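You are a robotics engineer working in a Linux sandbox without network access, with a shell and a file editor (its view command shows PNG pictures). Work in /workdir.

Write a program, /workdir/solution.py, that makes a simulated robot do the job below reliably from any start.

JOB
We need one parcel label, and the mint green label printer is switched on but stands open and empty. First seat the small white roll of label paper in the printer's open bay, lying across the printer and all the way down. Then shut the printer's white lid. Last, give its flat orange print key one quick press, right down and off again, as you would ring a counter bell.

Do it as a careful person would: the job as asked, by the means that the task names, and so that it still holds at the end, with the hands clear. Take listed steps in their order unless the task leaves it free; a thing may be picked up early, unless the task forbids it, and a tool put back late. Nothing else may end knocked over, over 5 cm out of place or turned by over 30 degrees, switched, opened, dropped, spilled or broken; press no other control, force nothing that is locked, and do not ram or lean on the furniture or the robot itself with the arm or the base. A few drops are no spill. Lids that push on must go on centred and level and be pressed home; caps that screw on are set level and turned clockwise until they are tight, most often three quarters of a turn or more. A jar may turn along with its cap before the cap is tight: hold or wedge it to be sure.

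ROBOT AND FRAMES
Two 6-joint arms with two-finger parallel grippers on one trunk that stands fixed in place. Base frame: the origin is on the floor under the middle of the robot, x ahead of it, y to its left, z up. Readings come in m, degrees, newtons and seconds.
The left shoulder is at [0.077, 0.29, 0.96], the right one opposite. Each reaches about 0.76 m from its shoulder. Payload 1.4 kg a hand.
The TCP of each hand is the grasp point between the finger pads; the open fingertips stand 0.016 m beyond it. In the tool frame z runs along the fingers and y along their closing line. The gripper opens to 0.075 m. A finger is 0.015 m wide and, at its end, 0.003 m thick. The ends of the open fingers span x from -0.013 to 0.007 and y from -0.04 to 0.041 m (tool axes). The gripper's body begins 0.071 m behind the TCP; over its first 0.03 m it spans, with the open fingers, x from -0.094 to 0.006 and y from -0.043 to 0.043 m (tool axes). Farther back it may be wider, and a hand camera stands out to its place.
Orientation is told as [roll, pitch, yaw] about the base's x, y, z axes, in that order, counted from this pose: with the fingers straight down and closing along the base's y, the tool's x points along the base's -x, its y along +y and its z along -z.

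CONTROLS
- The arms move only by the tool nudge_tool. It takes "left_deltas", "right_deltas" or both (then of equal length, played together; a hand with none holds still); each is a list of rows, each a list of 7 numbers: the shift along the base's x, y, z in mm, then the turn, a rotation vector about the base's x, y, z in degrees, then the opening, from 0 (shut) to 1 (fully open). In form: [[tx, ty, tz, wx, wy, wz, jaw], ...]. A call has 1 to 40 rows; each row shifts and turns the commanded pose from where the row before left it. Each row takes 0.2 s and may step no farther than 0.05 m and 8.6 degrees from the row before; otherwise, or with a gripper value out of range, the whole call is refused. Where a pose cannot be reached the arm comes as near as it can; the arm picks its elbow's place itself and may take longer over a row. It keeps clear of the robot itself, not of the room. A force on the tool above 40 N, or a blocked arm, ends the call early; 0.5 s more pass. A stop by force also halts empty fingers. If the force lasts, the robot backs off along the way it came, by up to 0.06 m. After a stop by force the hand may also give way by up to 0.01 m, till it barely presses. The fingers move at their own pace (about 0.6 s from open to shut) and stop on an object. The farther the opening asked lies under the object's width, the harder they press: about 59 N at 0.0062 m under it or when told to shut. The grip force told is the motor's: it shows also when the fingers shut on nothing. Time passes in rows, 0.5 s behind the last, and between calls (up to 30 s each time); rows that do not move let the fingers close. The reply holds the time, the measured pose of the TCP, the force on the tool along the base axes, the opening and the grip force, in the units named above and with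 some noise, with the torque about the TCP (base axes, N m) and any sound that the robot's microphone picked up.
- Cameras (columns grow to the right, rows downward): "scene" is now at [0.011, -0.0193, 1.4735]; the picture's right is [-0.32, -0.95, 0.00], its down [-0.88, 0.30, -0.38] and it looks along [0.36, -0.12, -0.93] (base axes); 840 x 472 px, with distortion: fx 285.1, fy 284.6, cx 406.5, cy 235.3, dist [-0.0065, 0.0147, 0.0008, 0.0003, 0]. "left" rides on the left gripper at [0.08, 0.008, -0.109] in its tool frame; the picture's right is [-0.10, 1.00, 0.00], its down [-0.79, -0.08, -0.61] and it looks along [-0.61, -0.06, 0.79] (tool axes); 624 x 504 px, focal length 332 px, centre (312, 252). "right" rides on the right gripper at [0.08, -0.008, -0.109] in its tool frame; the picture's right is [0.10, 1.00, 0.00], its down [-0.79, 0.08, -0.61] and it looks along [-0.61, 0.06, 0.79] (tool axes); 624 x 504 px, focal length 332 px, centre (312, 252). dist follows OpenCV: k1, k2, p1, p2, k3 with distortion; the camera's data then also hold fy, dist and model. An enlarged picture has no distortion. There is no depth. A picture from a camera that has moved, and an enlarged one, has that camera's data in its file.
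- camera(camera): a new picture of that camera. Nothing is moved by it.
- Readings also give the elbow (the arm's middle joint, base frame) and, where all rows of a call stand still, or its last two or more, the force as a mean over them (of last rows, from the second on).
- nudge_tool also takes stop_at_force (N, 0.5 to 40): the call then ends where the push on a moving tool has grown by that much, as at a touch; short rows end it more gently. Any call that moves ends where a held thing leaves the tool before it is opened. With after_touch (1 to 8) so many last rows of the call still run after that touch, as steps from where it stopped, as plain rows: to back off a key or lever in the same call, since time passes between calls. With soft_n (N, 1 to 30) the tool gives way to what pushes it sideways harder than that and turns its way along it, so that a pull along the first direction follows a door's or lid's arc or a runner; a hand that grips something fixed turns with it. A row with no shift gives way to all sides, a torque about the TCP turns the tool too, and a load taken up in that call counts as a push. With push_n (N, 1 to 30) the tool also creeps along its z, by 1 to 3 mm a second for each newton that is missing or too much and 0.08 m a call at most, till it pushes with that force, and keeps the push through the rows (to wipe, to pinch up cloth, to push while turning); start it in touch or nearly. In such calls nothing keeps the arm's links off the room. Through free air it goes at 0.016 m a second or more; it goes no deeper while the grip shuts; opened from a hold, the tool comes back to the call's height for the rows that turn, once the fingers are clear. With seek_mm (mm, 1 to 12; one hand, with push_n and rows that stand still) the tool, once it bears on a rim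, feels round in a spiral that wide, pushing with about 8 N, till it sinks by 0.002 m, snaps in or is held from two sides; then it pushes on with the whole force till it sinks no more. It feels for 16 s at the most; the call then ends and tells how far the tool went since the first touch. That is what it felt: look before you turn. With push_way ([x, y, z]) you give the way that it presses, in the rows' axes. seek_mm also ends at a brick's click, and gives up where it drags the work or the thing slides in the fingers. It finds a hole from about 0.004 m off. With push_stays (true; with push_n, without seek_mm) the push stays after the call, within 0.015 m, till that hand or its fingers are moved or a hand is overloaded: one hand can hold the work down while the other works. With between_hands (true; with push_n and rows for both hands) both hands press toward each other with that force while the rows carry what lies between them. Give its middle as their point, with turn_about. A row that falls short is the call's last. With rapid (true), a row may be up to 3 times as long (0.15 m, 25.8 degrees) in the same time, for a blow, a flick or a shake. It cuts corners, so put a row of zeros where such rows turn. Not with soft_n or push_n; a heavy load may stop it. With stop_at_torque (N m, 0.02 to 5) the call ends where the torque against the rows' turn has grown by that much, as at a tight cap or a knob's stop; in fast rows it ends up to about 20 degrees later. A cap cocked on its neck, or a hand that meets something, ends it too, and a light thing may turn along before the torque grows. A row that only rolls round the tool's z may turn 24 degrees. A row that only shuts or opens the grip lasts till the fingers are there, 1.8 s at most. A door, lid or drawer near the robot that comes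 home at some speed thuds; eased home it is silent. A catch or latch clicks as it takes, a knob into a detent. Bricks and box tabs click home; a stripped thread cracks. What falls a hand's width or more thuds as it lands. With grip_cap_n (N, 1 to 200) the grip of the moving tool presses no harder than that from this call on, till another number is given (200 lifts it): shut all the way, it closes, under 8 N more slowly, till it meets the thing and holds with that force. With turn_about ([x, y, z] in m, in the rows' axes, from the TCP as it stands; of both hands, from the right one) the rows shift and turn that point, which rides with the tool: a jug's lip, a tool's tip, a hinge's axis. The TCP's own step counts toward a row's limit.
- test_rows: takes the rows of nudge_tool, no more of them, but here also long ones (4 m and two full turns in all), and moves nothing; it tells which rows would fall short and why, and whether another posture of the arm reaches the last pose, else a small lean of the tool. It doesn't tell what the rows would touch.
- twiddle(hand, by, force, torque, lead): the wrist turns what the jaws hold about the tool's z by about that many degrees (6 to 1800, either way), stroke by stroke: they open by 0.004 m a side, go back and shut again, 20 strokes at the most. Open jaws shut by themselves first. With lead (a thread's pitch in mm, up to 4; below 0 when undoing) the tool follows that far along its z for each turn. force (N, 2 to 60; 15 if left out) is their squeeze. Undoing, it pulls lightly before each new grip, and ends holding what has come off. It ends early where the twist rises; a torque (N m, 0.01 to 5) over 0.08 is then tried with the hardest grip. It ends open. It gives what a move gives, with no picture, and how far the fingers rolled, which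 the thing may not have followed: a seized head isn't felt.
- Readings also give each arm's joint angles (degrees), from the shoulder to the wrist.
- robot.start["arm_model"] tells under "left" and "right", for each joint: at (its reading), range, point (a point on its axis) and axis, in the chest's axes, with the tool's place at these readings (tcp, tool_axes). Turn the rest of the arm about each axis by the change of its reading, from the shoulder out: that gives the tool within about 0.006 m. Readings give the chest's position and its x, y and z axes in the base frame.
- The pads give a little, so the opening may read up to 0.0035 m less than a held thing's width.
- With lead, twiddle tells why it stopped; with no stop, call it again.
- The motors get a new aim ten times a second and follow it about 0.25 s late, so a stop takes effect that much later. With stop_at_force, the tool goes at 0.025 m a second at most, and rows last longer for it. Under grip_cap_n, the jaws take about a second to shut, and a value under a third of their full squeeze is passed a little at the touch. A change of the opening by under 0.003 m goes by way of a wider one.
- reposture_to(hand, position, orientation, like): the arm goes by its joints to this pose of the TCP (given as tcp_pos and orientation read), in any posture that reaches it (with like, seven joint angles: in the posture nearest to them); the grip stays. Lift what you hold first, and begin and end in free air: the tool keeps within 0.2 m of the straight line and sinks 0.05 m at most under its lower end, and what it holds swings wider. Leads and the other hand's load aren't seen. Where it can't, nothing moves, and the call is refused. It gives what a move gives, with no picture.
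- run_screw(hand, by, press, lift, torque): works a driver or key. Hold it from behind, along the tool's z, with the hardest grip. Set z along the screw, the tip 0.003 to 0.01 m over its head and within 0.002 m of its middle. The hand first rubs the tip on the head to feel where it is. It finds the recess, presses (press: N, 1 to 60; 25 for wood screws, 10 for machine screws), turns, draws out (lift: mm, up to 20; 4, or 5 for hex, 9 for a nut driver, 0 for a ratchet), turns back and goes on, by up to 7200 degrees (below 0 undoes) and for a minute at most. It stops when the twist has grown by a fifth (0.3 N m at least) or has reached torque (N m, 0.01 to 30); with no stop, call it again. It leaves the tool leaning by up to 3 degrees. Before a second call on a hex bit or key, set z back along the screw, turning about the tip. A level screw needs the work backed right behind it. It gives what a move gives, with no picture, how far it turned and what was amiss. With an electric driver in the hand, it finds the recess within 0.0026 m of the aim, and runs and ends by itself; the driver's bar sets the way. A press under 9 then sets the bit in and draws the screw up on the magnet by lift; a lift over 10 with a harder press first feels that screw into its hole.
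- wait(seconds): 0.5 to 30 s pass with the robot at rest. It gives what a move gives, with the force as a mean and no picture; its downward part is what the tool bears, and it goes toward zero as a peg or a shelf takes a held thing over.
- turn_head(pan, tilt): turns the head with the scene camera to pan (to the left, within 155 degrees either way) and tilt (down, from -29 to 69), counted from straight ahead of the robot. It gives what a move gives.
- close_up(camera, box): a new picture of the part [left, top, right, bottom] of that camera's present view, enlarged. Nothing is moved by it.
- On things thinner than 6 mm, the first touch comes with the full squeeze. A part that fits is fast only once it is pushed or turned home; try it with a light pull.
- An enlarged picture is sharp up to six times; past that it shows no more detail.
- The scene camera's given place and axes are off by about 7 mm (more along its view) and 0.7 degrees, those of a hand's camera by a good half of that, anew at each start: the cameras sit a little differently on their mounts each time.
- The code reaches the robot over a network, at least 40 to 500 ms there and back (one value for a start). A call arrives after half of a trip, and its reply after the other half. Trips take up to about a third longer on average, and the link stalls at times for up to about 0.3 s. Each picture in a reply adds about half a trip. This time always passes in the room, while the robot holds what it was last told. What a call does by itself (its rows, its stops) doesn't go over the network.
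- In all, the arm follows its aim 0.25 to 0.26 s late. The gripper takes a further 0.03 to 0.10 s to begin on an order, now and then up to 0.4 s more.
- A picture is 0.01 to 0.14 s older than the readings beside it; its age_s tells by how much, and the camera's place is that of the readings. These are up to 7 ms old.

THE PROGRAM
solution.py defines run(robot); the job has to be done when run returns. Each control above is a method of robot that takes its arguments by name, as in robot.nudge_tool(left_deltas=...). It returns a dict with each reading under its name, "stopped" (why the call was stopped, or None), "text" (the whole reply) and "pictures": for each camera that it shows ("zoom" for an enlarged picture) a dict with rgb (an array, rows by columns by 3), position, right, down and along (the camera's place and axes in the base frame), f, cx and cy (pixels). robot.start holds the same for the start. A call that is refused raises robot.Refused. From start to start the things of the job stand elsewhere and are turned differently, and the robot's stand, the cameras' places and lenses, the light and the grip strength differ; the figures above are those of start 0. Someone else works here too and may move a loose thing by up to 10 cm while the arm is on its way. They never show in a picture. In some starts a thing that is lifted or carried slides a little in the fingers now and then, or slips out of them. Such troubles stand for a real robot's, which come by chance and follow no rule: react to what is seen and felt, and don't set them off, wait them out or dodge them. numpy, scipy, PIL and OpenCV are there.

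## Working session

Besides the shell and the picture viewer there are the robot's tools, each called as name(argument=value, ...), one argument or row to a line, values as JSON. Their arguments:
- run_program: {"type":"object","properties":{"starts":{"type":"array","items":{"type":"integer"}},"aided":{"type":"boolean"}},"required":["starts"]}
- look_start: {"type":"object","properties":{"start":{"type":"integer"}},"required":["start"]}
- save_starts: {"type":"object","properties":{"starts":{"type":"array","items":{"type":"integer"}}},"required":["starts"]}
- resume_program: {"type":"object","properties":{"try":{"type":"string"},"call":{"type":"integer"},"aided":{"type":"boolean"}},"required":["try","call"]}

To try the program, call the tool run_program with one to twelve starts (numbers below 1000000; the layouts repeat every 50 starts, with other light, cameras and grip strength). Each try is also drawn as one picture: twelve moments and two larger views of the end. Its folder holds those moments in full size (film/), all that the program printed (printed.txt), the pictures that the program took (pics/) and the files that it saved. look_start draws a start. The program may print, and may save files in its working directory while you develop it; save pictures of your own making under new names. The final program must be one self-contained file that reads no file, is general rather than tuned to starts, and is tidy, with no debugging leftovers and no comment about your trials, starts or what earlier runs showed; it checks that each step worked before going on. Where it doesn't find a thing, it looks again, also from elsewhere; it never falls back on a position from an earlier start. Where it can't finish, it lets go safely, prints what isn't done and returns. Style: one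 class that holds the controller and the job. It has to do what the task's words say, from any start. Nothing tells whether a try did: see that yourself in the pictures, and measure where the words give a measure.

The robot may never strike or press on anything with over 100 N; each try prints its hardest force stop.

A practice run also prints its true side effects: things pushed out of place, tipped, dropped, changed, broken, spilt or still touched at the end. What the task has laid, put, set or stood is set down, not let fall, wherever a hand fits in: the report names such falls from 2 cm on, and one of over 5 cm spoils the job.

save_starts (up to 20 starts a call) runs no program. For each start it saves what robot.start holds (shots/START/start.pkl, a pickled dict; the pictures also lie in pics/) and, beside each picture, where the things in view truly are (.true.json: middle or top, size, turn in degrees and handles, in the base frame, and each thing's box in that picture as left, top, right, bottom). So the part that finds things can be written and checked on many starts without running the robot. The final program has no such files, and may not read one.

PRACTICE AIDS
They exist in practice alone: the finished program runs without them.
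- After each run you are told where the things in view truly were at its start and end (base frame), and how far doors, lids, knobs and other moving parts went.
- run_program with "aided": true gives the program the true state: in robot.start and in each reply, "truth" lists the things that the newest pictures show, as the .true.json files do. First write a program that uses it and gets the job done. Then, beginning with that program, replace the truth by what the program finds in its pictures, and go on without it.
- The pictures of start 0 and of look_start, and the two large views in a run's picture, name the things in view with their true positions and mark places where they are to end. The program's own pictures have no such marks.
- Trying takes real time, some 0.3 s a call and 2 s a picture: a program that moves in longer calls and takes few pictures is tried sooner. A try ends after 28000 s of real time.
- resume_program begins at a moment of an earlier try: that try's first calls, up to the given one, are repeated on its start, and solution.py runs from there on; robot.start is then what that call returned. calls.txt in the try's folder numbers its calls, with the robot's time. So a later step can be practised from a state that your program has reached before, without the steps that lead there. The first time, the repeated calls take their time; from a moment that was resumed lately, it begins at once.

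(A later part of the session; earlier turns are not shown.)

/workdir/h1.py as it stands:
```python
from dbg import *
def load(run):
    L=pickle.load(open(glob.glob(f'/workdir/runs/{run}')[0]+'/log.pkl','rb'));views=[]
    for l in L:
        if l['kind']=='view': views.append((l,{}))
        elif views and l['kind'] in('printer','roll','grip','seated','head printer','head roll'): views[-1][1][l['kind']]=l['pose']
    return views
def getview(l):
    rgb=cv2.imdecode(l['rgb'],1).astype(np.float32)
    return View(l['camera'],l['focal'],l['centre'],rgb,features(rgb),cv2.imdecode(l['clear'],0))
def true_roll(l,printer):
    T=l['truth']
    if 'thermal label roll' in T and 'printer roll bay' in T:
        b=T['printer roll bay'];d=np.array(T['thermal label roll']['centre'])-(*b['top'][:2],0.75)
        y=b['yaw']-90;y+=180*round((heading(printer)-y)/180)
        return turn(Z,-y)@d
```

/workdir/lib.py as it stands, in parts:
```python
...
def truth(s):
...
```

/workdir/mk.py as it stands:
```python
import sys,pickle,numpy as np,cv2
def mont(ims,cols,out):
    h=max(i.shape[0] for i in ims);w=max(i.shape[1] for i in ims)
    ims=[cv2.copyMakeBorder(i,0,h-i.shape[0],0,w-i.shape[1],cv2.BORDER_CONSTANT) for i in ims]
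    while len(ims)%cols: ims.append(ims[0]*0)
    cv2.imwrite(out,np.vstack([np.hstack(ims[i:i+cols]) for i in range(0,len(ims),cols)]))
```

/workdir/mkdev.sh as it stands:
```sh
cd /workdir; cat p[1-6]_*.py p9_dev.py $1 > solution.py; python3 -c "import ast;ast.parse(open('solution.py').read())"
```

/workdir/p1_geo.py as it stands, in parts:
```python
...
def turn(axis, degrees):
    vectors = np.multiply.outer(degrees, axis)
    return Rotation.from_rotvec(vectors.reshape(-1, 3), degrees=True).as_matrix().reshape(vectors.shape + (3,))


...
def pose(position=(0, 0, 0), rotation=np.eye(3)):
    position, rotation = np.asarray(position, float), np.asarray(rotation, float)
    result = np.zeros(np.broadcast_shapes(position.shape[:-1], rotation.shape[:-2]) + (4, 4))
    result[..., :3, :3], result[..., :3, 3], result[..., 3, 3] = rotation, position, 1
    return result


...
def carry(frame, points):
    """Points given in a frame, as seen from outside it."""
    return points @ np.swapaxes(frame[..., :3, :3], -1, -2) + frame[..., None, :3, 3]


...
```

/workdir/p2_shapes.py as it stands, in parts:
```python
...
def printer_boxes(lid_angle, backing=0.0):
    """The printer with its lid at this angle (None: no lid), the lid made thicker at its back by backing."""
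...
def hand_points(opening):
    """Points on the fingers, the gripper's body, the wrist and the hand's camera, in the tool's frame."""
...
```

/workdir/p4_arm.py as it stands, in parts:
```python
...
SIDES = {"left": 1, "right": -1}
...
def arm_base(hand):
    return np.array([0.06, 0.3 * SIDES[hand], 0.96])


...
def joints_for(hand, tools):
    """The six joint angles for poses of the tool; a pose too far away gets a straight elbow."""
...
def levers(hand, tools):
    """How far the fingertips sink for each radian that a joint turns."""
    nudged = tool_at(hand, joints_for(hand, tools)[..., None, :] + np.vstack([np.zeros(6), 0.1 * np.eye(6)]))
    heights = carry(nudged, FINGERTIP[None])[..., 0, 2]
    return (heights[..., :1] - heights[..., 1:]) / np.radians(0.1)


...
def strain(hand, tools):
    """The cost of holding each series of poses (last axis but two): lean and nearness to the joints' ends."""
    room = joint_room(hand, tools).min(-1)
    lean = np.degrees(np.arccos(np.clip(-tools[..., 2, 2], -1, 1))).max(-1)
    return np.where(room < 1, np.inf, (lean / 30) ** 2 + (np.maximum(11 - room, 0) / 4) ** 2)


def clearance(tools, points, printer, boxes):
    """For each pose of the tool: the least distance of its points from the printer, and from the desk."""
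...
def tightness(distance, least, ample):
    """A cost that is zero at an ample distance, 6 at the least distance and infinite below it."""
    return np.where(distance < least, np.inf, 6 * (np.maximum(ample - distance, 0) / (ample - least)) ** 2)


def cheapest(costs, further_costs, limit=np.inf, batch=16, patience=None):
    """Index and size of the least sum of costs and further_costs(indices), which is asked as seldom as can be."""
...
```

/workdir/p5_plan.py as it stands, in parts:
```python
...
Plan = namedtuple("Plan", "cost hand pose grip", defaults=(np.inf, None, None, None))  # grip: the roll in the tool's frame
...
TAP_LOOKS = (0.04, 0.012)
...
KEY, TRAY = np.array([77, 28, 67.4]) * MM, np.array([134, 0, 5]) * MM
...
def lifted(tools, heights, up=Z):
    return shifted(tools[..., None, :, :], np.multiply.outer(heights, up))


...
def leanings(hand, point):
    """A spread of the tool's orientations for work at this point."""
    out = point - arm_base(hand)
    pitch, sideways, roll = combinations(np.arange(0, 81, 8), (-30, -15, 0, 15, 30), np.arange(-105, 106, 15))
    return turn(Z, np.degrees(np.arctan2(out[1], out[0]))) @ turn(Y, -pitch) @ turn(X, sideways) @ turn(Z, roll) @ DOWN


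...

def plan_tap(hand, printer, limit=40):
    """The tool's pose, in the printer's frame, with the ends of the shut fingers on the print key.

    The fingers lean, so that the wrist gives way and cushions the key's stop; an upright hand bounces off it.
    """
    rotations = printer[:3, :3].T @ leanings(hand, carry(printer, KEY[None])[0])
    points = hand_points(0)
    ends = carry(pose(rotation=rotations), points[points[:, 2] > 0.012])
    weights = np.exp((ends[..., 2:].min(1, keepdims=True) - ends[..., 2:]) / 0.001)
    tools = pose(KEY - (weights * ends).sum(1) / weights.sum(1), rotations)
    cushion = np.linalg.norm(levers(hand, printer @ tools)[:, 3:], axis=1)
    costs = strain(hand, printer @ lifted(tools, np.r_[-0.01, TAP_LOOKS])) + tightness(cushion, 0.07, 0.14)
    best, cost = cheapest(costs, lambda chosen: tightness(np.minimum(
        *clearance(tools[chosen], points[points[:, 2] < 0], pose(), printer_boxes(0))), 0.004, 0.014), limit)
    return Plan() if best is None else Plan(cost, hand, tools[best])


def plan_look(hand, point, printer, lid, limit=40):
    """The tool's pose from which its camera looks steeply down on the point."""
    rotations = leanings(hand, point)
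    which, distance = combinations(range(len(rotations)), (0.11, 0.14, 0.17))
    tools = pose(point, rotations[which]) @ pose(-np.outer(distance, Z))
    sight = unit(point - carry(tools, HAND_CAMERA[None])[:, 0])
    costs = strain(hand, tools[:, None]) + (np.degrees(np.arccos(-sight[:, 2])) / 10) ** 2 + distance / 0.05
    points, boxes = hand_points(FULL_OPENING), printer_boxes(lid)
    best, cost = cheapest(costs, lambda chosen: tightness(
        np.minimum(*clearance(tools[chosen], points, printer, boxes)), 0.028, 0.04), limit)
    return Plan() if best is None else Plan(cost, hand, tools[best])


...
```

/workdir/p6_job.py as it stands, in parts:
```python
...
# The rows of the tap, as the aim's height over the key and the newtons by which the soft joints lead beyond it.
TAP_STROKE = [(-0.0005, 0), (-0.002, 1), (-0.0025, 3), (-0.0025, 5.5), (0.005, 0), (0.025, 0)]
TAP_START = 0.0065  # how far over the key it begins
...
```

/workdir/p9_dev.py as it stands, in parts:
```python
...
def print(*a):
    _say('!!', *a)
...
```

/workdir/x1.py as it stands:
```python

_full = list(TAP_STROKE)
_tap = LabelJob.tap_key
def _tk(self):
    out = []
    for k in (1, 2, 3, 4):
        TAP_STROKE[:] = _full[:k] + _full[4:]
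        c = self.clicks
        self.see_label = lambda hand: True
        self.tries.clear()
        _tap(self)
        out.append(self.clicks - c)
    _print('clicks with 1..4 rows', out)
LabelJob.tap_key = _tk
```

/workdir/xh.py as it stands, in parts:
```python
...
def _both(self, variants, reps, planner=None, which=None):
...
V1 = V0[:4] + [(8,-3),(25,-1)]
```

```bash
cd /workdir; cat i2.py lib.py dbg.py rep.py; ls runs | tail -20
```

```text
from h1 import *
PARKED = {hand: pose((0.25, 0.44 * side, 1.0), DOWN) for hand, side in SIDES.items()}
H={h:0 for h in SIDES}
C=np.array([carry(pose(truth(s)[0],turn(Z,truth(s)[1])),np.array([[0.058,0,0]]))[0] for s in range(40)])
if len(sys.argv)<3: print(C.min(0),C.max(0))
rng=np.random.default_rng(int(sys.argv[1]))
def trav(hand,a,b,pts,pr,lid):
    c=route(hand,a,b,pts,pr,printer_boxes(lid)); w=joint_way(hand,c,0.015)
    return c[:,2].min(), np.minimum(*clearance(w,pts,pr,printer_boxes(lid))).min()*1e3
for k in range(60):
    c=np.array([rng.uniform(0.44,0.65),rng.uniform(-0.07,0.2),0.75]);a=rng.uniform(-180,180)
    pr=pose(c-turn(Z,a)@[0.058,0,0],turn(Z,a))
    t0=time.time();out=f'{c[0]:.2f} {c[1]:5.2f} {a:5.0f} |'
    S={(h,st):plan_seating(h,GRIPS[st][0],pr) for h in SIDES for st in GRIPS}
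    (h,st),p=min(S.items(),key=lambda kv:kv[1].cost)
    if p.hand:
        pts=np.vstack([hand_points(width(p.grip)),carry(p.grip,ROLL_POINTS)])
        ab=lambda z:pr@shifted(p.pose,z*Z)@inverse(p.grip)
        so=standoff(h,ab(SEAT_LOOKS[0]),pts,pr,105)
        e1=trav(h,PARKED[h],so,pts,pr,105);e2=trav(h,so,ab(0.049),pts,pr,105)
        out+=f' seat {h[0]} {st} c{p.cost:.1f} e{e1[0]:.0f},{e2[0]:.0f} cl{e1[1]:.0f},{e2[1]:.0f} |'
    else: out+=' NOSEAT |'
    lid=105
    for rep in range(3):
        p=best_plan(plan_push,H,pr,lid,0);half=False
        if lid>70 and p.cost>7:
            q=best_plan(plan_push,H,pr,lid,50,limit=min(p.cost-7,40))
            if q.hand:p=q;half=True
        if not p.hand: out+=' NOPUSH';break
        h=p.hand;pts=hand_points(FULL_OPENING)
        so=standoff(h,pr@tip_at((0.02,0,0.1),p.pose[0,:3,:3]),pts,pr,lid)
        e1=trav(h,PARKED[h],so,pts,pr,lid);e2=trav(h,so,pr@p.pose[0],hand_points(0),pr,lid)
        out+=f' push {h[0]} c{p.cost:.1f} e{e1[0]:.0f},{e2[0]:.0f},{joints_for(h,pr@p.pose)[:,2].min():.0f} cl{e1[1]:.0f},{e2[1]:.0f}'
        if not half:break
        lid=lid_limit(carry(p.pose[-1],hand_points(0))).clip(0,lid)
    p=best_plan(plan_tap,H,pr)
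    if p.hand:
        h=p.hand;pts=hand_points(FULL_OPENING);g=pr@shifted(p.pose,0.04*Z)
        so=standoff(h,g,pts,pr,0);e1=trav(h,PARKED[h],so,pts,pr,0);e2=trav(h,so,g,hand_points(0),pr,0)
        out+=f' | tap {h[0]} c{p.cost:.1f} e{e1[0]:.0f},{e2[0]:.0f} cl{e1[1]:.0f},{e2[1]:.0f}'
    else: out+=' | NOTAP'
    print(out,f'{time.time()-t0:.0f}s',flush=True)
import numpy as np, cv2, pickle, json
from scipy.spatial.transform import Rotation as Ro
np.set_printoptions(precision=4,suppress=True,linewidth=150)
DOWN=np.diag([-1.,1,-1])
def rot(v): return Ro.from_rotvec(v).as_matrix()
def rz(d): return rot([0,0,np.radians(d)])
def ry(d): return rot([0,np.radians(d),0])
def rx(d): return rot([np.radians(d),0,0])
def from_rpy(o): return Ro.from_euler('xyz',o,degrees=True).as_matrix()@DOWN
def to_rpy(R): return Ro.from_matrix(R@DOWN).as_euler('xyz',degrees=True)
def proj(p,X):
    d=np.array(X)-p['position']
    return np.stack([p['cx']+p['f']*(d@p['right'])/(d@p['along']),p['cy']+p['f']*(d@p['down'])/(d@p['along'])],-1)
LO=np.array([-148,-88,2,-88,2,-118.]);HI=np.array([173,118,175,88,178,118.])
def ik(hand,p,R):
    side=1 if hand=='left' else -1
    x,z=R[...,0],R[...,2]
    W=p-0.1663*z-0.044*x-np.array([0.06,0.3*side,0.96])
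    az=np.arctan2(W[...,1],W[...,0]);c,s=np.cos(az),np.sin(az)
    zr,zt=z[...,0]*c+z[...,1]*s,-z[...,0]*s+z[...,1]*c
    pitch=np.arctan2(zr,-z[...,2])
    u=np.hypot(W[...,0],W[...,1])-0.02-0.074*np.sin(pitch);w=W[...,2]+0.074*np.cos(pitch)
    a,b=0.264,np.hypot(0.245,0.06);d=np.hypot(u,w)
    bend=np.arccos(np.clip((d*d-a*a-b*b)/(2*a*b),-1,1))
    q2=np.arctan2(u,w)-np.arctan2(b*np.sin(bend),a+b*np.cos(bend))
    q4=bend+np.arctan2(0.06,0.245)
    q5=np.pi-pitch-q2-q4
    q6=np.arcsin(zt)
    back=-np.stack([np.cos(pitch)*c,np.cos(pitch)*s,np.sin(pitch)],-1)
    q7=np.arctan2(np.sum(np.cross(back,x)*z,-1),np.sum(back*x,-1))
    return np.degrees(np.stack([-side*az,q2,q4,q5,np.pi/2+side*q6,-side*q7],-1)),a+b-d
def truth(s):
    T={}
    for c in ['left','right','scene']:
        for t in json.load(open(f'/workdir/shots/{s}/pics/000_{c}.true.json'))['things']: T[t['name']]=t
    l=T['printer roll lid'];pc=np.array(T['label printer']['centre']);u=pc-l['pivot'];u[2]=0
    a=np.degrees(np.arctan2(u[1],u[0]));y=T['label printer']['yaw']-90;a=y+180*round((a-y)/180)
    O=(np.array(l['pivot'])+rz(a)@[0.044,0,0]+pc-rz(a)@[0.0583,0,0]+T['print key']['centre']-rz(a)@[0.077,0.028,0])/3;O[2]=0.75
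    r=T['thermal label roll']
    return O,a,np.array(r['centre']),r['yaw']
import pickle,json,time,sys,glob
exec(''.join(open(f).read() for f in sorted(glob.glob('/workdir/p[1-5]_*.py'))))
np.set_printoptions(precision=4,suppress=True,linewidth=170)
from mk import mont
from lib import truth,from_rpy
def overlay(rgb,view,shape,frame,k=2,crop=True,im=None):
    if im is None: im=cv2.resize(rgb[:,:,::-1],None,fx=k,fy=k,interpolation=cv2.INTER_CUBIC)
    e,px,n=shown(view,shape,frame);off,st,cl=find_steps(view,px,n,e.contrast,3)
    for p,o,s,c in zip(px,off,st,cl):
        col=(255,0,0) if not c else (0,160,0) if (s>0.04 and abs(o)<1.5) else (0,0,255)
        cv2.circle(im,tuple(np.clip((p+0.5)*k*16-8,-1e6,1e6).astype(int)),16,col,-1,cv2.LINE_AA,4)
    if crop:
        lo=np.maximum(px.min(0)*k-20,0).astype(int);hi=(px.max(0)*k+20).astype(int);im=im[lo[1]:hi[1],lo[0]:hi[0]]
    return im
# usage: rep.py run  -> one-line digest per try
import sys,glob,re
for r in sorted(glob.glob(f'/workdir/runs/{sys.argv[1]}*'),key=lambda r:int(r.split('start')[1])):
    try: L=open(r+'/dev.txt').read().split('\n')
    except Exception: print(r,'no dev.txt'); continue
    out=[]
    for l in L:
        if l.startswith('=='): out.append(l[3:].replace('right','R').replace('left','L').replace(' ',''))
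        if l.startswith('!!'): out.append('['+l[3:].replace('Setback: ','')+']')
        if l.startswith('INK'): out.append(l)
        if 'BAY' in l: out.append(re.sub(r' +',' ',l.strip()))
        if 'UNSEEN' in l: out.append('UNSEEN')
        m=re.search(r"heard: ([^']*)",l)
        if m: out.append('<'+m.group(1)+'>')
        if 'stopped in' in l: out.append('STOP('+('force' if 'force on' in l else 'left' if 'left the' in l else 'other')+')')
        if 'out of reach' in l and not l.startswith('!!'): out.append('REACH')
    t=[l for l in L if l.startswith('  t')]
    print(r.split('start')[1],t[-1].split()[0] if t else '',' '.join(out))
039_start120
040_start111
041_start102
041_start105
041_start111
041_start116
042_start102
042_start105
042_start111
043_start102
043_start105
044_start108
044_start116
045_start102
045_start105
046_start102
046_start105
046_start111
047_start105
047_start111
```

```bash
cd /workdir; mkdir -p bak/s6; cp p[1-6]_*.py bak/s6/
python3 - <<'EOF'
import re
s=open('p6_job.py').read()
s=s.replace("(-0.0025, 5.5), (0.005, 0), (0.025, 0)]","(-0.0025, 5.5), (0.008, -3), (0.025, -1)]")
open('p6_job.py','w').write(s)
s=open('p5_plan.py').read()
old=s[s.index('def plan_tap'):s.index('def plan_look')]
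new='''def plan_tap(hand, printer, limit=40):
    """The tool's pose, in the printer's frame, with the ends of the shut fingers on the print key.

    So that they do not bounce on the key, the elbow is well bent and the fingers lean along their closing line,
    with the wrist giving way in the arm's plane only.
    """
    rotations = printer[:3, :3].T @ leanings(hand, carry(printer, KEY[None])[0])
    points = hand_points(0)
    ends = carry(pose(rotation=rotations), points[points[:, 2] > 0.012])
    weights = np.exp((ends[..., 2:].min(1, keepdims=True) - ends[..., 2:]) / 0.001)
    tools = pose(KEY - (weights * ends).sum(1) / weights.sum(1), rotations)
    elbow, lever = joints_for(hand, printer @ tools)[:, 2], np.abs(levers(hand, printer @ tools))
    costs = strain(hand, printer @ lifted(tools, np.r_[-0.01, TAP_LOOKS])) + (np.maximum(80 - elbow, 0) / 15) ** 2
    costs += (rotations[:, 2, 0] / 0.3) ** 2 + (lever[:, 4] / 0.04) ** 2 + (np.maximum(0.12 - lever[:, 3], 0) / 0.05) ** 2
    best, cost = cheapest(costs, lambda chosen: tightness(np.minimum(
        *clearance(tools[chosen], points[points[:, 2] < 0], pose(), printer_boxes(0))), 0.004, 0.014), limit)
    return Plan() if best is None else Plan(cost, hand, tools[best])


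'''
s=s.replace(old,new)
open('p5_plan.py','w').write(s)
EOF
cat > k2.py <<'EOF'
from dbg import *
H={h:0 for h in SIDES}
for s in range(40):
    O,a,_,_=truth(s); pr=pose(O,turn(Z,a)); key=carry(pr,KEY[None])[0]
    out=f'{s:2d} '
    P={h:plan_tap(h,pr) for h in SIDES}
    for h in sorted(P,key=lambda h:P[h].cost):
        p=P[h]; d=np.linalg.norm((key-arm_base(h))[:2])
        if not p.hand: out+=f'| {h[0]} {d:.2f} none ';continue
        R=p.pose[:3,:3]; t=pr@p.pose; q=joints_for(h,t)
        out+=f'| {h[0]} {d:.2f} c{p.cost:4.1f} lean {np.degrees(np.arccos(-R[2,2])):2.0f} xz {R[2,0]:5.2f} yz {R[2,1]:5.2f} e{q[2]:3.0f} r{q[5]:4.0f} lev {np.round(levers(h,t)[3:]*1e3).astype(int)} '
    print(out)
EOF
python3 k2.py
```

```text
 0 | l 0.57 c 1.1 lean 28 xz -0.12 yz  0.45 e 77 r-105 lev [117   5  21] | r 0.66 c 3.2 lean 50 xz  0.03 yz  0.76 e 76 r 105 lev [202  -4 -35] 
 1 | r 0.57 c 1.1 lean 28 xz -0.12 yz -0.45 e 77 r-105 lev [117   5  21] | l 0.60 c 1.4 lean 35 xz -0.07 yz  0.57 e 79 r-105 lev [148   4  26] 
 2 | l 0.57 c 1.2 lean 28 xz -0.12 yz  0.45 e 74 r-105 lev [117   4  21] | r 0.66 c 3.1 lean 50 xz  0.03 yz  0.76 e 75 r 105 lev [202  -4 -35] 
 3 | l 0.59 c 1.4 lean 35 xz -0.07 yz  0.57 e 81 r-105 lev [148   4  26] | r 0.63 c 2.1 lean 42 xz -0.03 yz -0.67 e 79 r-105 lev [177   4  31] 
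 4 | l 0.49 c 1.1 lean 28 xz -0.12 yz  0.45 e105 r-105 lev [117   5  21] | r 0.65 c 2.7 lean 42 xz -0.03 yz -0.67 e 68 r-105 lev [177   4  31] 
 5 | r 0.63 c 2.1 lean 42 xz -0.03 yz -0.67 e 77 r-105 lev [177   4  31] | l 0.70 c 5.6 lean 50 xz  0.03 yz -0.76 e 57 r 105 lev [202  -4 -35] 
 6 | l 0.56 c 1.1 lean 28 xz -0.12 yz  0.45 e 79 r-105 lev [117   5  21] | r 0.62 c 2.0 lean 42 xz -0.03 yz  0.67 e 82 r 105 lev [177  -5 -31] 
 7 | r 0.57 c 1.2 lean 28 xz -0.12 yz -0.45 e 74 r-105 lev [117   4  21] | l 0.60 c 1.5 lean 35 xz -0.07 yz  0.57 e 76 r-105 lev [148   4  26] 
 8 | l 0.35 c 1.1 lean 28 xz -0.12 yz  0.45 e141 r-105 lev [117   5  21] | r 0.59 c 1.4 lean 35 xz -0.07 yz -0.57 e 83 r-105 lev [148   4  26] 
 9 | r 0.60 c 1.5 lean 35 xz -0.07 yz -0.57 e 76 r-105 lev [148   4  26] | l 0.63 c 2.1 lean 42 xz -0.03 yz -0.67 e 78 r 105 lev [177  -5 -31] 
10 | l 0.52 c 1.1 lean 28 xz -0.12 yz  0.45 e 93 r-105 lev [117   5  21] | r 0.51 c 1.1 lean 28 xz -0.12 yz -0.45 e 98 r-105 lev [117   5  21] 
11 | l 0.63 c 2.1 lean 42 xz -0.03 yz -0.67 e 77 r 105 lev [177  -5 -31] | r 0.64 c 2.2 lean 42 xz -0.03 yz  0.67 e 74 r 105 lev [177  -5 -31] 
12 | l 0.49 c 1.1 lean 28 xz -0.12 yz  0.45 e104 r-105 lev [117   5  21] | r 0.45 c 1.1 lean 28 xz -0.12 yz -0.45 e114 r-105 lev [117   5  21] 
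13 | l 0.54 c 1.1 lean 28 xz -0.12 yz  0.45 e 86 r-105 lev [117   5  21] | r 0.62 c 2.1 lean 42 xz -0.03 yz -0.67 e 80 r-105 lev [177   4  31] 
14 | r 0.55 c 1.1 lean 28 xz -0.12 yz -0.45 e 83 r-105 lev [117   5  21] | l 0.41 c 1.1 lean 28 xz -0.12 yz  0.45 e126 r-105 lev [117   5  21] 
15 | l 0.45 c 1.1 lean 28 xz -0.12 yz  0.45 e114 r-105 lev [117   5  21] | r 0.69 c 4.8 lean 57 xz  0.07 yz -0.84 e 71 r-105 lev [223   4  38] 
16 | r 0.52 c 1.1 lean 28 xz -0.12 yz -0.45 e 95 r-105 lev [117   5  21] | l 0.49 c 1.1 lean 28 xz -0.12 yz  0.45 e105 r-105 lev [117   5  21] 
17 | l 0.52 c 1.1 lean 28 xz -0.12 yz  0.45 e 94 r-105 lev [117   5  21] | r 0.65 c 2.5 lean 42 xz -0.03 yz  0.67 e 70 r 105 lev [177  -5 -31] 
18 | r 0.50 c 1.1 lean 28 xz -0.12 yz -0.45 e101 r-105 lev [117   5  21] | l 0.50 c 1.1 lean 28 xz -0.12 yz  0.45 e102 r-105 lev [117   5  21] 
19 | l 0.53 c 1.1 lean 28 xz -0.12 yz  0.45 e 91 r-105 lev [117   5  21] | r 0.61 c 1.6 lean 35 xz -0.07 yz -0.57 e 74 r-105 lev [148   4  26] 
20 | r 0.54 c 1.1 lean 28 xz -0.12 yz -0.45 e 88 r-105 lev [117   5  21] | l 0.44 c 1.1 lean 28 xz -0.12 yz  0.45 e119 r-105 lev [117   5  21] 
21 | r 0.57 c 1.1 lean 28 xz -0.12 yz -0.45 e 77 r-105 lev [117   5  21] | l 0.58 c 1.4 lean 35 xz -0.07 yz  0.57 e 84 r-105 lev [148   4  26] 
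22 | l 0.59 c 1.4 lean 35 xz -0.07 yz  0.57 e 83 r-105 lev [148   4  26] | r 0.63 c 2.1 lean 42 xz -0.03 yz -0.67 e 78 r-105 lev [177   4  31] 
23 | r 0.50 c 1.1 lean 28 xz -0.12 yz -0.45 e102 r-105 lev [117   5  21] | l 0.48 c 1.1 lean 28 xz -0.12 yz  0.45 e108 r-105 lev [117   5  21] 
24 | r 0.52 c 1.1 lean 28 xz -0.12 yz -0.45 e 94 r-105 lev [117   5  21] | l 0.62 c 2.0 lean 35 xz -0.07 yz  0.57 e 69 r-105 lev [148   4  26] 
25 | l 0.51 c 1.1 lean 28 xz -0.12 yz  0.45 e 99 r-105 lev [117   5  21] | r 0.65 c 2.4 lean 42 xz -0.03 yz -0.67 e 71 r-105 lev [177   4  31] 
26 | l 0.61 c 1.8 lean 35 xz -0.07 yz  0.57 e 71 r-105 lev [148   4  26] | r 0.63 c 2.1 lean 42 xz -0.03 yz -0.67 e 79 r-105 lev [177   4  31] 
27 | l 0.39 c 1.1 lean 28 xz -0.12 yz  0.45 e132 r-105 lev [117   5  21] | r 0.64 c 2.3 lean 42 xz -0.03 yz  0.67 e 74 r 105 lev [177  -5 -31] 
28 | r 0.63 c 2.1 lean 42 xz -0.03 yz -0.67 e 79 r-105 lev [177   4  31] | l 0.67 c 3.5 lean 50 xz  0.03 yz  0.76 e 71 r-105 lev [202   4  35] 
29 | l 0.56 c 1.1 lean 28 xz -0.12 yz  0.45 e 80 r-105 lev [117   5  21] | r 0.57 c 1.2 lean 28 xz -0.12 yz -0.45 e 75 r-105 lev [117   5  21] 
30 | l 0.50 c 1.1 lean 28 xz -0.12 yz  0.45 e102 r-105 lev [117   5  21] | r 0.68 c 3.7 lean 50 xz  0.03 yz  0.76 e 67 r 105 lev [202  -4 -35] 
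31 | r 0.64 c 2.2 lean 42 xz -0.03 yz -0.67 e 75 r-105 lev [177   4  31] | l 0.65 c 2.6 lean 42 xz -0.03 yz  0.67 e 69 r-105 lev [177   4  31] 
32 | l 0.42 c 1.1 lean 28 xz -0.12 yz  0.45 e124 r-105 lev [117   5  21] | r 0.63 c 2.1 lean 42 xz -0.03 yz  0.67 e 78 r 105 lev [177  -5 -31] 
33 | r 0.62 c 2.1 lean 35 xz -0.07 yz -0.57 e 68 r-105 lev [148   4  26] | l 0.68 c 3.7 lean 50 xz  0.03 yz  0.76 e 69 r-105 lev [202   4  35] 
34 | l 0.57 c 1.1 lean 28 xz -0.12 yz  0.45 e 76 r-105 lev [117   5  21] | r 0.69 c 4.7 lean 50 xz  0.03 yz -0.76 e 61 r-105 lev [202   4  35] 
35 | l 0.54 c 1.1 lean 28 xz -0.12 yz  0.45 e 87 r-105 lev [117   5  21] | r 0.59 c 1.4 lean 35 xz -0.07 yz -0.57 e 81 r-105 lev [148   4  26] 
36 | l 0.50 c 1.1 lean 28 xz -0.12 yz  0.45 e101 r-105 lev [117   5  21] | r 0.67 c 3.3 lean 50 xz  0.03 yz -0.76 e 74 r-105 lev [202   4  35] 
37 | l 0.51 c 1.1 lean 28 xz -0.12 yz  0.45 e 99 r-105 lev [117   5  21] | r 0.64 c 2.2 lean 42 xz -0.03 yz  0.67 e 74 r 105 lev [177  -5 -31] 
38 | l 0.50 c 1.1 lean 28 xz -0.12 yz  0.45 e102 r-105 lev [117   5  21] | r 0.63 c 2.1 lean 42 xz -0.03 yz  0.67 e 77 r 105 lev [177  -5 -31] 
39 | l 0.53 c 1.1 lean 28 xz -0.12 yz  0.45 e 89 r-105 lev [117   5  21] | r 0.69 c 4.7 lean 50 xz  0.03 yz  0.76 e 61 r 105 lev [202  -4 -35] 
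```

```bash
cd /workdir; cat xh.py - > x5.py <<'EOF'
def _experiment(self):
    _both(self, {'V1': dict(rows=V1)}, 24, which=0)
EOF
sh mkdev.sh x5.py
```

```text
(no output)
```

run_program(
  starts=[105,111,28,31,33,26,9,3,8,14,27,102],
  aided=true,
)

```text
start 105: the program ran to its end; ended at 204 s after 137 calls; force stops 0; side effects: none; picture: runs/048_start105/film.png
truly, at the start (base frame, m): thermal label roll middle [0.548, -0.271, 0.766], turned 86.0 degrees; printer roll bay top [0.615, -0.003, 0.762], turned 6.0 degrees; printer roll lid middle [0.61, 0.049, 0.846], turned to 105.0 degrees (shut 0.0, open 105.0); print key middle [0.65, -0.077, 0.813], slid to -0.0 (shut 0.0, open 0.002); printer power switch middle [0.609, -0.066, 0.813], slid to 0.012 (shut 0.0, open 0.012); label printer middle [0.621, -0.061, 0.779], turned 6.0 degrees
truly, at the end (base frame, m): thermal label roll middle [0.548, -0.271, 0.766], turned 86.0 degrees; printer roll bay top [0.615, -0.003, 0.762], turned 6.0 degrees; printer roll lid middle [0.615, -0.002, 0.802], turned to -0.0 degrees (shut 0.0, open 105.0); print key middle [0.65, -0.077, 0.814], slid to -0.0 (shut 0.0, open 0.002)
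truly, parts that move: printer roll lid turns from 0 (shut) to 105 (open) degrees: 105 at the start, -0 to 105 on the way, -0 at the end; print key slides from 0 (shut) to 2 (open) mm: -0 at the start, -0 to -0 on the way, -0 at the end; printer power switch slides from 0 (shut) to 12 (open) mm: 12 at the start, 12 to 12 on the way, 12 at the end; wax warmer switch slides from 0 (shut) to 12 (open) mm: 0 at the start, 0 to 0 on the way, 0 at the end
r lean 40 xz -0.03 yz 0.64 e 72 lev [610 410 169  -8 -30] V1 24:22

start 111: the program ran to its end; ended at 196 s after 145 calls; force stops 0; side effects: none; picture: runs/048_start111/film.png
truly, at the start (base frame, m): thermal label roll middle [0.577, -0.201, 0.766], turned -107.0 degrees; printer roll bay top [0.582, 0.078, 0.762], turned 9.0 degrees; printer roll lid middle [0.574, 0.131, 0.846], turned to 105.0 degrees (shut 0.0, open 105.0); print key middle [0.622, 0.007, 0.813], slid to -0.0 (shut 0.0, open 0.002); printer power switch middle [0.58, 0.015, 0.813], slid to 0.012 (shut 0.0, open 0.012); label printer middle [0.591, 0.021, 0.779], turned 9.0 degrees
truly, at the end (base frame, m): thermal label roll middle [0.577, -0.201, 0.766], turned -107.0 degrees; printer roll bay top [0.582, 0.079, 0.762], turned 9.0 degrees; printer roll lid middle [0.582, 0.08, 0.802], turned to -0.0 degrees (shut 0.0, open 105.0); print key middle [0.622, 0.007, 0.814], slid to -0.0 (shut 0.0, open 0.002)
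truly, parts that move: printer roll lid turns from 0 (shut) to 105 (open) degrees: 105 at the start, -0 to 105 on the way, -0 at the end; print key slides from 0 (shut) to 2 (open) mm: -0 at the start, -0 to -0 on the way, -0 at the end; printer power switch slides from 0 (shut) to 12 (open) mm: 12 at the start, 12 to 12 on the way, 12 at the end; wax warmer switch slides from 0 (shut) to 12 (open) mm: 0 at the start, 0 to 0 on the way, 0 at the end
r lean 42 xz -0.02 yz 0.67 e 69 lev [624 417 175  -5 -30] V1 24:22222

start 28: the program ran to its end; ended at 218 s after 135 calls; force stops 0; side effects: none; picture: runs/048_start28/film.png
truly, at the start (base frame, m): thermal label roll middle [0.481, -0.297, 0.766], turned -84.0 degrees; printer roll bay top [0.583, 0.014, 0.762], turned 21.0 degrees; printer roll lid middle [0.564, 0.063, 0.846], turned to 105.0 degrees (shut 0.0, open 105.0); print key middle [0.636, -0.048, 0.813], slid to -0.0 (shut 0.0, open 0.002); printer power switch middle [0.593, -0.048, 0.813], slid to 0.012 (shut 0.0, open 0.012); label printer middle [0.603, -0.041, 0.779], turned 21.0 degrees
truly, at the end (base frame, m): thermal label roll middle [0.481, -0.297, 0.766], turned -84.0 degrees; printer roll bay top [0.583, 0.014, 0.762], turned 21.0 degrees; printer roll lid middle [0.582, 0.015, 0.802], turned to -0.0 degrees (shut 0.0, open 105.0); print key middle [0.636, -0.048, 0.814], slid to -0.0 (shut 0.0, open 0.002)
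truly, parts that move: printer roll lid turns from 0 (shut) to 105 (open) degrees: 105 at the start, -0 to 105 on the way, -0 at the end; print key slides from 0 (shut) to 2 (open) mm: -0 at the start, -0 to -0 on the way, -0 at the end; printer power switch slides from 0 (shut) to 12 (open) mm: 12 at the start, 12 to 12 on the way, 12 at the end; wax warmer switch slides from 0 (shut) to 12 (open) mm: 0 at the start, 0 to 0 on the way, 0 at the end
r lean 44 xz -0.01 yz -0.69 e 72 lev [617 410 173   6  30] V1 24:2

start 31: the program ran to its end; ended at 182 s after 137 calls; force stops 0; side effects: none; picture: runs/048_start31/film.png
truly, at the start (base frame, m): thermal label roll middle [0.412, -0.227, 0.766], turned -177.0 degrees; printer roll bay top [0.546, -0.011, 0.762], turned 68.0 degrees; printer roll lid middle [0.497, 0.009, 0.846], turned to 105.0 degrees (shut 0.0, open 105.0); print key middle [0.628, -0.014, 0.813], slid to -0.0 (shut 0.0, open 0.002); printer power switch middle [0.599, -0.046, 0.813], slid to 0.012 (shut 0.0, open 0.012); label printer middle [0.601, -0.033, 0.779], turned 68.0 degrees
truly, at the end (base frame, m): thermal label roll middle [0.412, -0.227, 0.766], turned -177.0 degrees; printer roll bay top [0.546, -0.011, 0.762], turned 68.0 degrees; printer roll lid middle [0.545, -0.01, 0.802], turned to -0.0 degrees (shut 0.0, open 105.0); print key middle [0.628, -0.014, 0.814], slid to -0.0 (shut 0.0, open 0.002)
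truly, parts that move: printer roll lid turns from 0 (shut) to 105 (open) degrees: 105 at the start, -0 to 105 on the way, -0 at the end; print key slides from 0 (shut) to 2 (open) mm: -0 at the start, -0 to -0 on the way, -0 at the end; printer power switch slides from 0 (shut) to 12 (open) mm: 12 at the start, 12 to 12 on the way, 12 at the end; wax warmer switch slides from 0 (shut) to 12 (open) mm: 0 at the start, 0 to 0 on the way, 0 at the end
r lean 39 xz -0.01 yz -0.64 e 72 lev [615 416 175   6  30] V1 24:22

start 33: the program ran to its end; ended at 239 s after 148 calls; force stops 0; side effects: none; picture: runs/048_start33/film.png
truly, at the start (base frame, m): thermal label roll middle [0.45, -0.079, 0.766], turned 74.0 degrees; printer roll bay top [0.697, -0.01, 0.762], turned -71.0 degrees; printer roll lid middle [0.747, 0.008, 0.846], turned to 105.0 degrees (shut 0.0, open 105.0); print key middle [0.634, -0.061, 0.813], slid to -0.0 (shut 0.0, open 0.002); printer power switch middle [0.635, -0.019, 0.813], slid to 0.012 (shut 0.0, open 0.012); label printer middle [0.642, -0.029, 0.779], turned -71.0 degrees
truly, at the end (base frame, m): thermal label roll middle [0.45, -0.079, 0.766], turned 74.0 degrees; printer roll bay top [0.698, -0.01, 0.762], turned -71.0 degrees; printer roll lid middle [0.699, -0.009, 0.802], turned to -0.0 degrees (shut 0.0, open 105.0); print key middle [0.634, -0.061, 0.814], slid to -0.0 (shut 0.0, open 0.002)
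truly, parts that move: printer roll lid turns from 0 (shut) to 105 (open) degrees: 105 at the start, -0 to 105 on the way, -0 at the end; print key slides from 0 (shut) to 2 (open) mm: -0 at the start, -0 to -0 on the way, -0 at the end; printer power switch slides from 0 (shut) to 12 (open) mm: 12 at the start, 12 to 12 on the way, 12 at the end; wax warmer switch slides from 0 (shut) to 12 (open) mm: 0 at the start, 0 to 0 on the way, 0 at the end
r lean 41 xz -0.01 yz -0.65 e 79 lev [600 410 175   4  30] V1 24:222222222222

start 26: the program ran to its end; ended at 189 s after 139 calls; force stops 0; side effects: none; picture: runs/048_start26/film.png
truly, at the start (base frame, m): thermal label roll middle [0.547, -0.177, 0.766], turned 27.0 degrees; printer roll bay top [0.614, 0.094, 0.762], turned -27.0 degrees; printer roll lid middle [0.638, 0.141, 0.846], turned to 105.0 degrees (shut 0.0, open 105.0); print key middle [0.603, 0.013, 0.813], slid to -0.0 (shut 0.0, open 0.002); printer power switch middle [0.575, 0.045, 0.813], slid to 0.012 (shut 0.0, open 0.012); label printer middle [0.587, 0.042, 0.779], turned -27.0 degrees
truly, at the end (base frame, m): thermal label roll middle [0.547, -0.177, 0.766], turned 27.0 degrees; printer roll lid middle [0.614, 0.096, 0.802], turned to -0.0 degrees (shut 0.0, open 105.0); print key middle [0.604, 0.013, 0.814], slid to -0.0 (shut 0.0, open 0.002)
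truly, parts that move: printer roll lid turns from 0 (shut) to 105 (open) degrees: 105 at the start, -0 to 105 on the way, -0 at the end; print key slides from 0 (shut) to 2 (open) mm: -0 at the start, -0 to -0 on the way, -0 at the end; printer power switch slides from 0 (shut) to 12 (open) mm: 12 at the start, 12 to 12 on the way, 12 at the end; wax warmer switch slides from 0 (shut) to 12 (open) mm: 0 at the start, 0 to 0 on the way, 0 at the end
l lean 39 xz -0.04 yz -0.63 e 77 lev [597 408 170  -5 -30] V1 24:22

start 9: the program ran to its end; ended at 183 s after 142 calls; force stops 0; side effects: none; picture: runs/048_start9/film.png
truly, at the start (base frame, m): thermal label roll middle [0.486, -0.279, 0.766], turned 141.0 degrees; printer roll lid middle [0.721, 0.023, 0.846], turned to 105.0 degrees (shut 0.0, open 105.0); print key middle [0.598, -0.028, 0.813], slid to -0.0 (shut 0.0, open 0.002); printer power switch middle [0.605, 0.014, 0.813], slid to 0.012 (shut 0.0, open 0.012); label printer middle [0.611, 0.003, 0.779], turned -80.0 degrees
truly, at the end (base frame, m): thermal label roll middle [0.486, -0.279, 0.766], turned 141.0 degrees; printer roll lid middle [0.67, 0.014, 0.802], turned to -0.0 degrees (shut 0.0, open 105.0); print key middle [0.598, -0.028, 0.814], slid to -0.0 (shut 0.0, open 0.002)
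truly, parts that move: printer roll lid turns from 0 (shut) to 105 (open) degrees: 105 at the start, -0 to 105 on the way, -0 at the end; print key slides from 0 (shut) to 2 (open) mm: -0 at the start, -0 to -0 on the way, -0 at the end; printer power switch slides from 0 (shut) to 12 (open) mm: 12 at the start, 12 to 12 on the way, 12 at the end
r lean 37 xz -0.05 yz -0.59 e 69 lev [589 387 144   2  25] V1 24:2

start 3: the program ran to its end; ended at 203 s after 147 calls; force stops 0; side effects: none; picture: runs/048_start3/film.png
truly, at the start (base frame, m): thermal label roll middle [0.598, -0.131, 0.766], turned 145.0 degrees; printer roll bay top [0.53, 0.095, 0.762], turned 26.0 degrees; printer roll lid middle [0.507, 0.143, 0.846], turned to 105.0 degrees (shut 0.0, open 105.0); print key middle [0.589, 0.037, 0.813], slid to -0.0 (shut 0.0, open 0.002); printer power switch middle [0.546, 0.034, 0.813], slid to 0.012 (shut 0.0, open 0.012); label printer middle [0.556, 0.042, 0.779], turned 26.0 degrees
truly, at the end (base frame, m): thermal label roll middle [0.598, -0.131, 0.766], turned 145.0 degrees; printer roll bay top [0.53, 0.095, 0.762], turned 26.0 degrees; printer roll lid middle [0.53, 0.096, 0.802], turned to -0.0 degrees (shut 0.0, open 105.0); print key middle [0.589, 0.037, 0.814], slid to -0.0 (shut 0.0, open 0.002)
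truly, parts that move: printer roll lid turns from 0 (shut) to 105 (open) degrees: 105 at the start, -0 to 105 on the way, -0 at the end; print key slides from 0 (shut) to 2 (open) mm: -0 at the start, -0 to -0 on the way, -0 at the end; printer power switch slides from 0 (shut) to 12 (open) mm: 12 at the start, 12 to 12 on the way, 12 at the end
l lean 37 xz -0.03 yz 0.6 e 78 lev [573 384 146   4  26] V1 24:2

start 8: the program ran to its end; ended at 193 s after 124 calls; force stops 0; side effects: none; picture: runs/048_start8/film.png
truly, at the start (base frame, m): thermal label roll middle [0.358, -0.039, 0.766], turned -33.0 degrees; printer roll bay top [0.459, 0.142, 0.762], turned -141.0 degrees; printer roll lid middle [0.492, 0.101, 0.846], turned to 105.0 degrees (shut 0.0, open 105.0); print key middle [0.389, 0.185, 0.813], slid to -0.0 (shut 0.0, open 0.002); printer power switch middle [0.43, 0.198, 0.813], slid to 0.012 (shut 0.0, open 0.012); label printer middle [0.422, 0.188, 0.779], turned -141.0 degrees; index card middle [0.64, 0.39, 0.751], turned -87.0 degrees
truly, at the end (base frame, m): thermal label roll middle [0.358, -0.039, 0.766], turned -33.0 degrees; printer roll bay top [0.459, 0.142, 0.762], turned -141.0 degrees; printer roll lid middle [0.46, 0.141, 0.802], turned to -0.0 degrees (shut 0.0, open 105.0); print key middle [0.389, 0.184, 0.814], slid to -0.0 (shut 0.0, open 0.002); printer power switch middle [0.43, 0.198, 0.813], slid to 0.012 (shut 0.0, open 0.012); label printer middle [0.423, 0.188, 0.779], turned -141.0 degrees
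truly, parts that move: printer roll lid turns from 0 (shut) to 105 (open) degrees: 105 at the start, -0 to 105 on the way, -0 at the end; print key slides from 0 (shut) to 2 (open) mm: -0 at the start, -0 to -0 on the way, -0 at the end; printer power switch slides from 0 (shut) to 12 (open) mm: 12 at the start, 12 to 12 on the way, 12 at the end
l lean 31 xz -0.1 yz -0.51 e 137 lev [336 329 121  -6 -21] V1 24:22

start 14: the program ran to its end; ended at 218 s after 132 calls; force stops 0; side effects: none; picture: runs/048_start14/film.png
truly, at the start (base frame, m): thermal label roll middle [0.554, -0.279, 0.766], turned -70.0 degrees; printer roll bay top [0.47, 0.047, 0.762], turned -165.0 degrees; printer roll lid middle [0.484, -0.004, 0.846], turned to 105.0 degrees (shut 0.0, open 105.0); print key middle [0.423, 0.114, 0.813], slid to -0.0 (shut 0.0, open 0.002); printer power switch middle [0.466, 0.11, 0.813], slid to 0.012 (shut 0.0, open 0.012); label printer middle [0.455, 0.104, 0.779], turned -165.0 degrees
truly, at the end (base frame, m): thermal label roll middle [0.554, -0.279, 0.766], turned -70.0 degrees; printer roll bay top [0.47, 0.047, 0.762], turned -165.0 degrees; printer roll lid middle [0.471, 0.046, 0.802], turned to -0.0 degrees (shut 0.0, open 105.0); print key middle [0.424, 0.114, 0.814], slid to -0.0 (shut 0.0, open 0.002); printer power switch middle [0.466, 0.11, 0.813], slid to 0.012 (shut 0.0, open 0.012); label printer middle [0.455, 0.103, 0.779], turned -165.0 degrees
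truly, parts that move: printer roll lid turns from 0 (shut) to 105 (open) degrees: 105 at the start, -0 to 105 on the way, -0 at the end; print key slides from 0 (shut) to 2 (open) mm: -0 at the start, -0 to -0 on the way, -0 at the end; printer power switch slides from 0 (shut) to 12 (open) mm: 12 at the start, 12 to 12 on the way, 12 at the end
r lean 29 xz -0.08 yz -0.47 e 80 lev [530 356 115   5  20] V1 24:22

start 27: the program ran to its end; ended at 218 s after 124 calls; force stops 0; side effects: none; picture: runs/048_start27/film.png
truly, at the start (base frame, m): thermal label roll middle [0.41, -0.169, 0.766], turned 17.0 degrees; printer roll bay top [0.518, 0.202, 0.762], turned -120.0 degrees; printer roll lid middle [0.564, 0.175, 0.846], turned to 105.0 degrees (shut 0.0, open 105.0); print key middle [0.437, 0.216, 0.813], slid to -0.0 (shut 0.0, open 0.002); printer power switch middle [0.47, 0.243, 0.813], slid to 0.012 (shut 0.0, open 0.012); label printer middle [0.467, 0.231, 0.779], turned -120.0 degrees
truly, at the end (base frame, m): thermal label roll middle [0.41, -0.169, 0.766], turned 17.0 degrees; printer roll bay top [0.518, 0.202, 0.762], turned -120.0 degrees; printer roll lid middle [0.519, 0.201, 0.802], turned to -0.0 degrees (shut 0.0, open 105.0); print key middle [0.437, 0.216, 0.814], slid to -0.0 (shut 0.0, open 0.002); printer power switch middle [0.47, 0.243, 0.813], slid to 0.012 (shut 0.0, open 0.012); label printer middle [0.467, 0.231, 0.779], turned -120.0 degrees
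truly, parts that move: printer roll lid turns from 0 (shut) to 105 (open) degrees: 105 at the start, -0 to 105 on the way, -0 at the end; print key slides from 0 (shut) to 2 (open) mm: -0 at the start, -0 to -0 on the way, -0 at the end; printer power switch slides from 0 (shut) to 12 (open) mm: 12 at the start, 12 to 12 on the way, 12 at the end; wax warmer switch slides from 0 (shut) to 12 (open) mm: 0 at the start, 0 to 0 on the way, 0 at the end
l lean 24 xz -0.09 yz -0.39 e 126 lev [365 334 113  -5 -20] V1 24:22

start 102: the program ran to its end; ended at 177 s after 133 calls; force stops 0; side effects: none; picture: runs/048_start102/film.png
truly, at the start (base frame, m): thermal label roll middle [0.566, -0.119, 0.766], turned 143.0 degrees; printer roll bay top [0.53, 0.044, 0.762], turned 107.0 degrees; printer roll lid middle [0.48, 0.028, 0.846], turned to 105.0 degrees (shut 0.0, open 105.0); print key middle [0.596, 0.093, 0.813], slid to -0.0 (shut 0.0, open 0.002); printer power switch middle [0.593, 0.05, 0.813], slid to 0.012 (shut 0.0, open 0.012); label printer middle [0.586, 0.061, 0.779], turned 107.0 degrees
truly, at the end (base frame, m): thermal label roll middle [0.566, -0.119, 0.766], turned 143.0 degrees; printer roll bay top [0.53, 0.043, 0.762], turned 107.0 degrees; printer roll lid middle [0.529, 0.043, 0.802], turned to -0.0 degrees (shut 0.0, open 105.0); print key middle [0.596, 0.093, 0.814], slid to -0.0 (shut 0.0, open 0.002)
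truly, parts that move: printer roll lid turns from 0 (shut) to 105 (open) degrees: 105 at the start, -0 to 105 on the way, -0 at the end; print key slides from 0 (shut) to 2 (open) mm: -0 at the start, -0 to -0 on the way, -0 at the end; printer power switch slides from 0 (shut) to 12 (open) mm: 12 at the start, 12 to 12 on the way, 12 at the end; wax warmer switch slides from 0 (shut) to 12 (open) mm: 0 at the start, 0 to 0 on the way, 0 at the end
l lean 31 xz -0.08 yz 0.51 e 82 lev [557 384 145   3  25] V1 24:22
```

```bash
cd /workdir; for f in x1.py x2.py x3.py x4.py; do echo "=== $f"; wc -l $f; done; grep -l "stop_at_force" *.py bak/*/* bak/* 2>/dev/null; echo; cat x2.py | head -60; ls runs/048_start33 runs/048_start33/*/ | head -70
```

```text
=== x1.py
14 x1.py
=== x2.py
35 x2.py
=== x3.py
23 x3.py
=== x4.py
35 x4.py


VARIANTS = {
 'V0': [(-.5,0),(-2,1),(-2.5,3),(-2.5,5.5),(5,0),(25,0)],
 'V1': [(-1,0),(-2.5,2),(-2.5,5),(5,0),(25,0)],
 'V2': [(-1,0),(-2.5,4.5),(5,0),(25,0)],
 'V3': [(-1,0),(-2.5,4.5),(2,0),(10,0),(25,0)],
 'V4': [(-1,0),(-2.5,4.5),(-2.5,4.5),(5,0),(25,0)],
 'V5': [(-1,0),(-2.5,4),(0,-1.5),(10,-1.5),(25,0)],
}
def _run(self):
    self.park_both(); self.survey(); self.seated = True
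    for _ in range(3):
        if self.lid > 4: self.attempt(self.shut_lid); self.withdraw(); self.survey()
    def above(height): return self.printer @ shifted(plan.pose, height * Z)
    plan = best_plan(plan_tap, self.handicaps("key"), self.printer); hand = plan.hand
    self.sight_printer(hand, above(TAP_LOOKS[0]))
    plan = plan_tap(hand, self.printer)
    self.set_opening(hand, 0); self.travel(hand, above(TAP_LOOKS[0])); self.look(hand)
    res = {k: '' for k in VARIANTS}; extra = {k: 0 for k in VARIANTS}
    for rep in range(6):
        for i, (name, rows) in enumerate(VARIANTS.items()):
            self.move(hand, above(0.024)); self.move(hand, above(0.012))
            if i == 0: self.look(hand)
            TAP_STROKE[:] = [(h * MM, f) for h, f in rows]
            c = self.clicks
            try:
                self.strike_key(hand); n = self.reading['text'].count('click')
                res[name] += str(n) if self.clicks - c == min(n, 1) else 'E'
            except Setback: res[name] += 'S'
            c = self.clicks; self.move(hand, above(0.04))
            if self.clicks > c: res[name] += '+'
    lv = levers(hand, self.tool(hand))
    _print(hand, 'lean', round(np.degrees(np.arccos(-plan.pose[2, 2]))), 'mm/N', round((lv ** 2 / JOINT_STIFFNESS).sum() * 1e3, 1), *[f'{k} {v}' for k, v in res.items()])
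    self.withdraw()
LabelJob.run = _run
runs/048_start33:
calls.txt
dev.txt
film
film.png
log.pkl
pics
printed.txt
solution.py

runs/048_start33/film/:
00_0s.png
01_21s.png
02_36s.png
03_63s.png
04_81s.png
05_98s.png
06_109s.png
07_130s.png
08_155s.png
09_183s.png
10_216s.png
11_239s.png

runs/048_start33/pics/:
000_left.json
000_left.png
000_right.json
000_right.png
000_scene.json
000_scene.png
003_scene.json
003_scene.png
004_zoom.json
004_zoom.png
007_left.json
007_left.png
019_scene.json
019_scene.png
020_zoom.json
020_zoom.png
023_left.json
023_left.png
035_scene.json
035_scene.png
036_zoom.json
036_zoom.png
039_right.json
039_right.png
042_right.json
042_right.png
046_right.json
046_right.png
073_right.json
073_right.png
100_right.json
100_right.png
127_right.json
127_right.png
151_right.json
151_right.png
174_scene.json
174_scene.png
175_zoom.json
175_zoom.png
```

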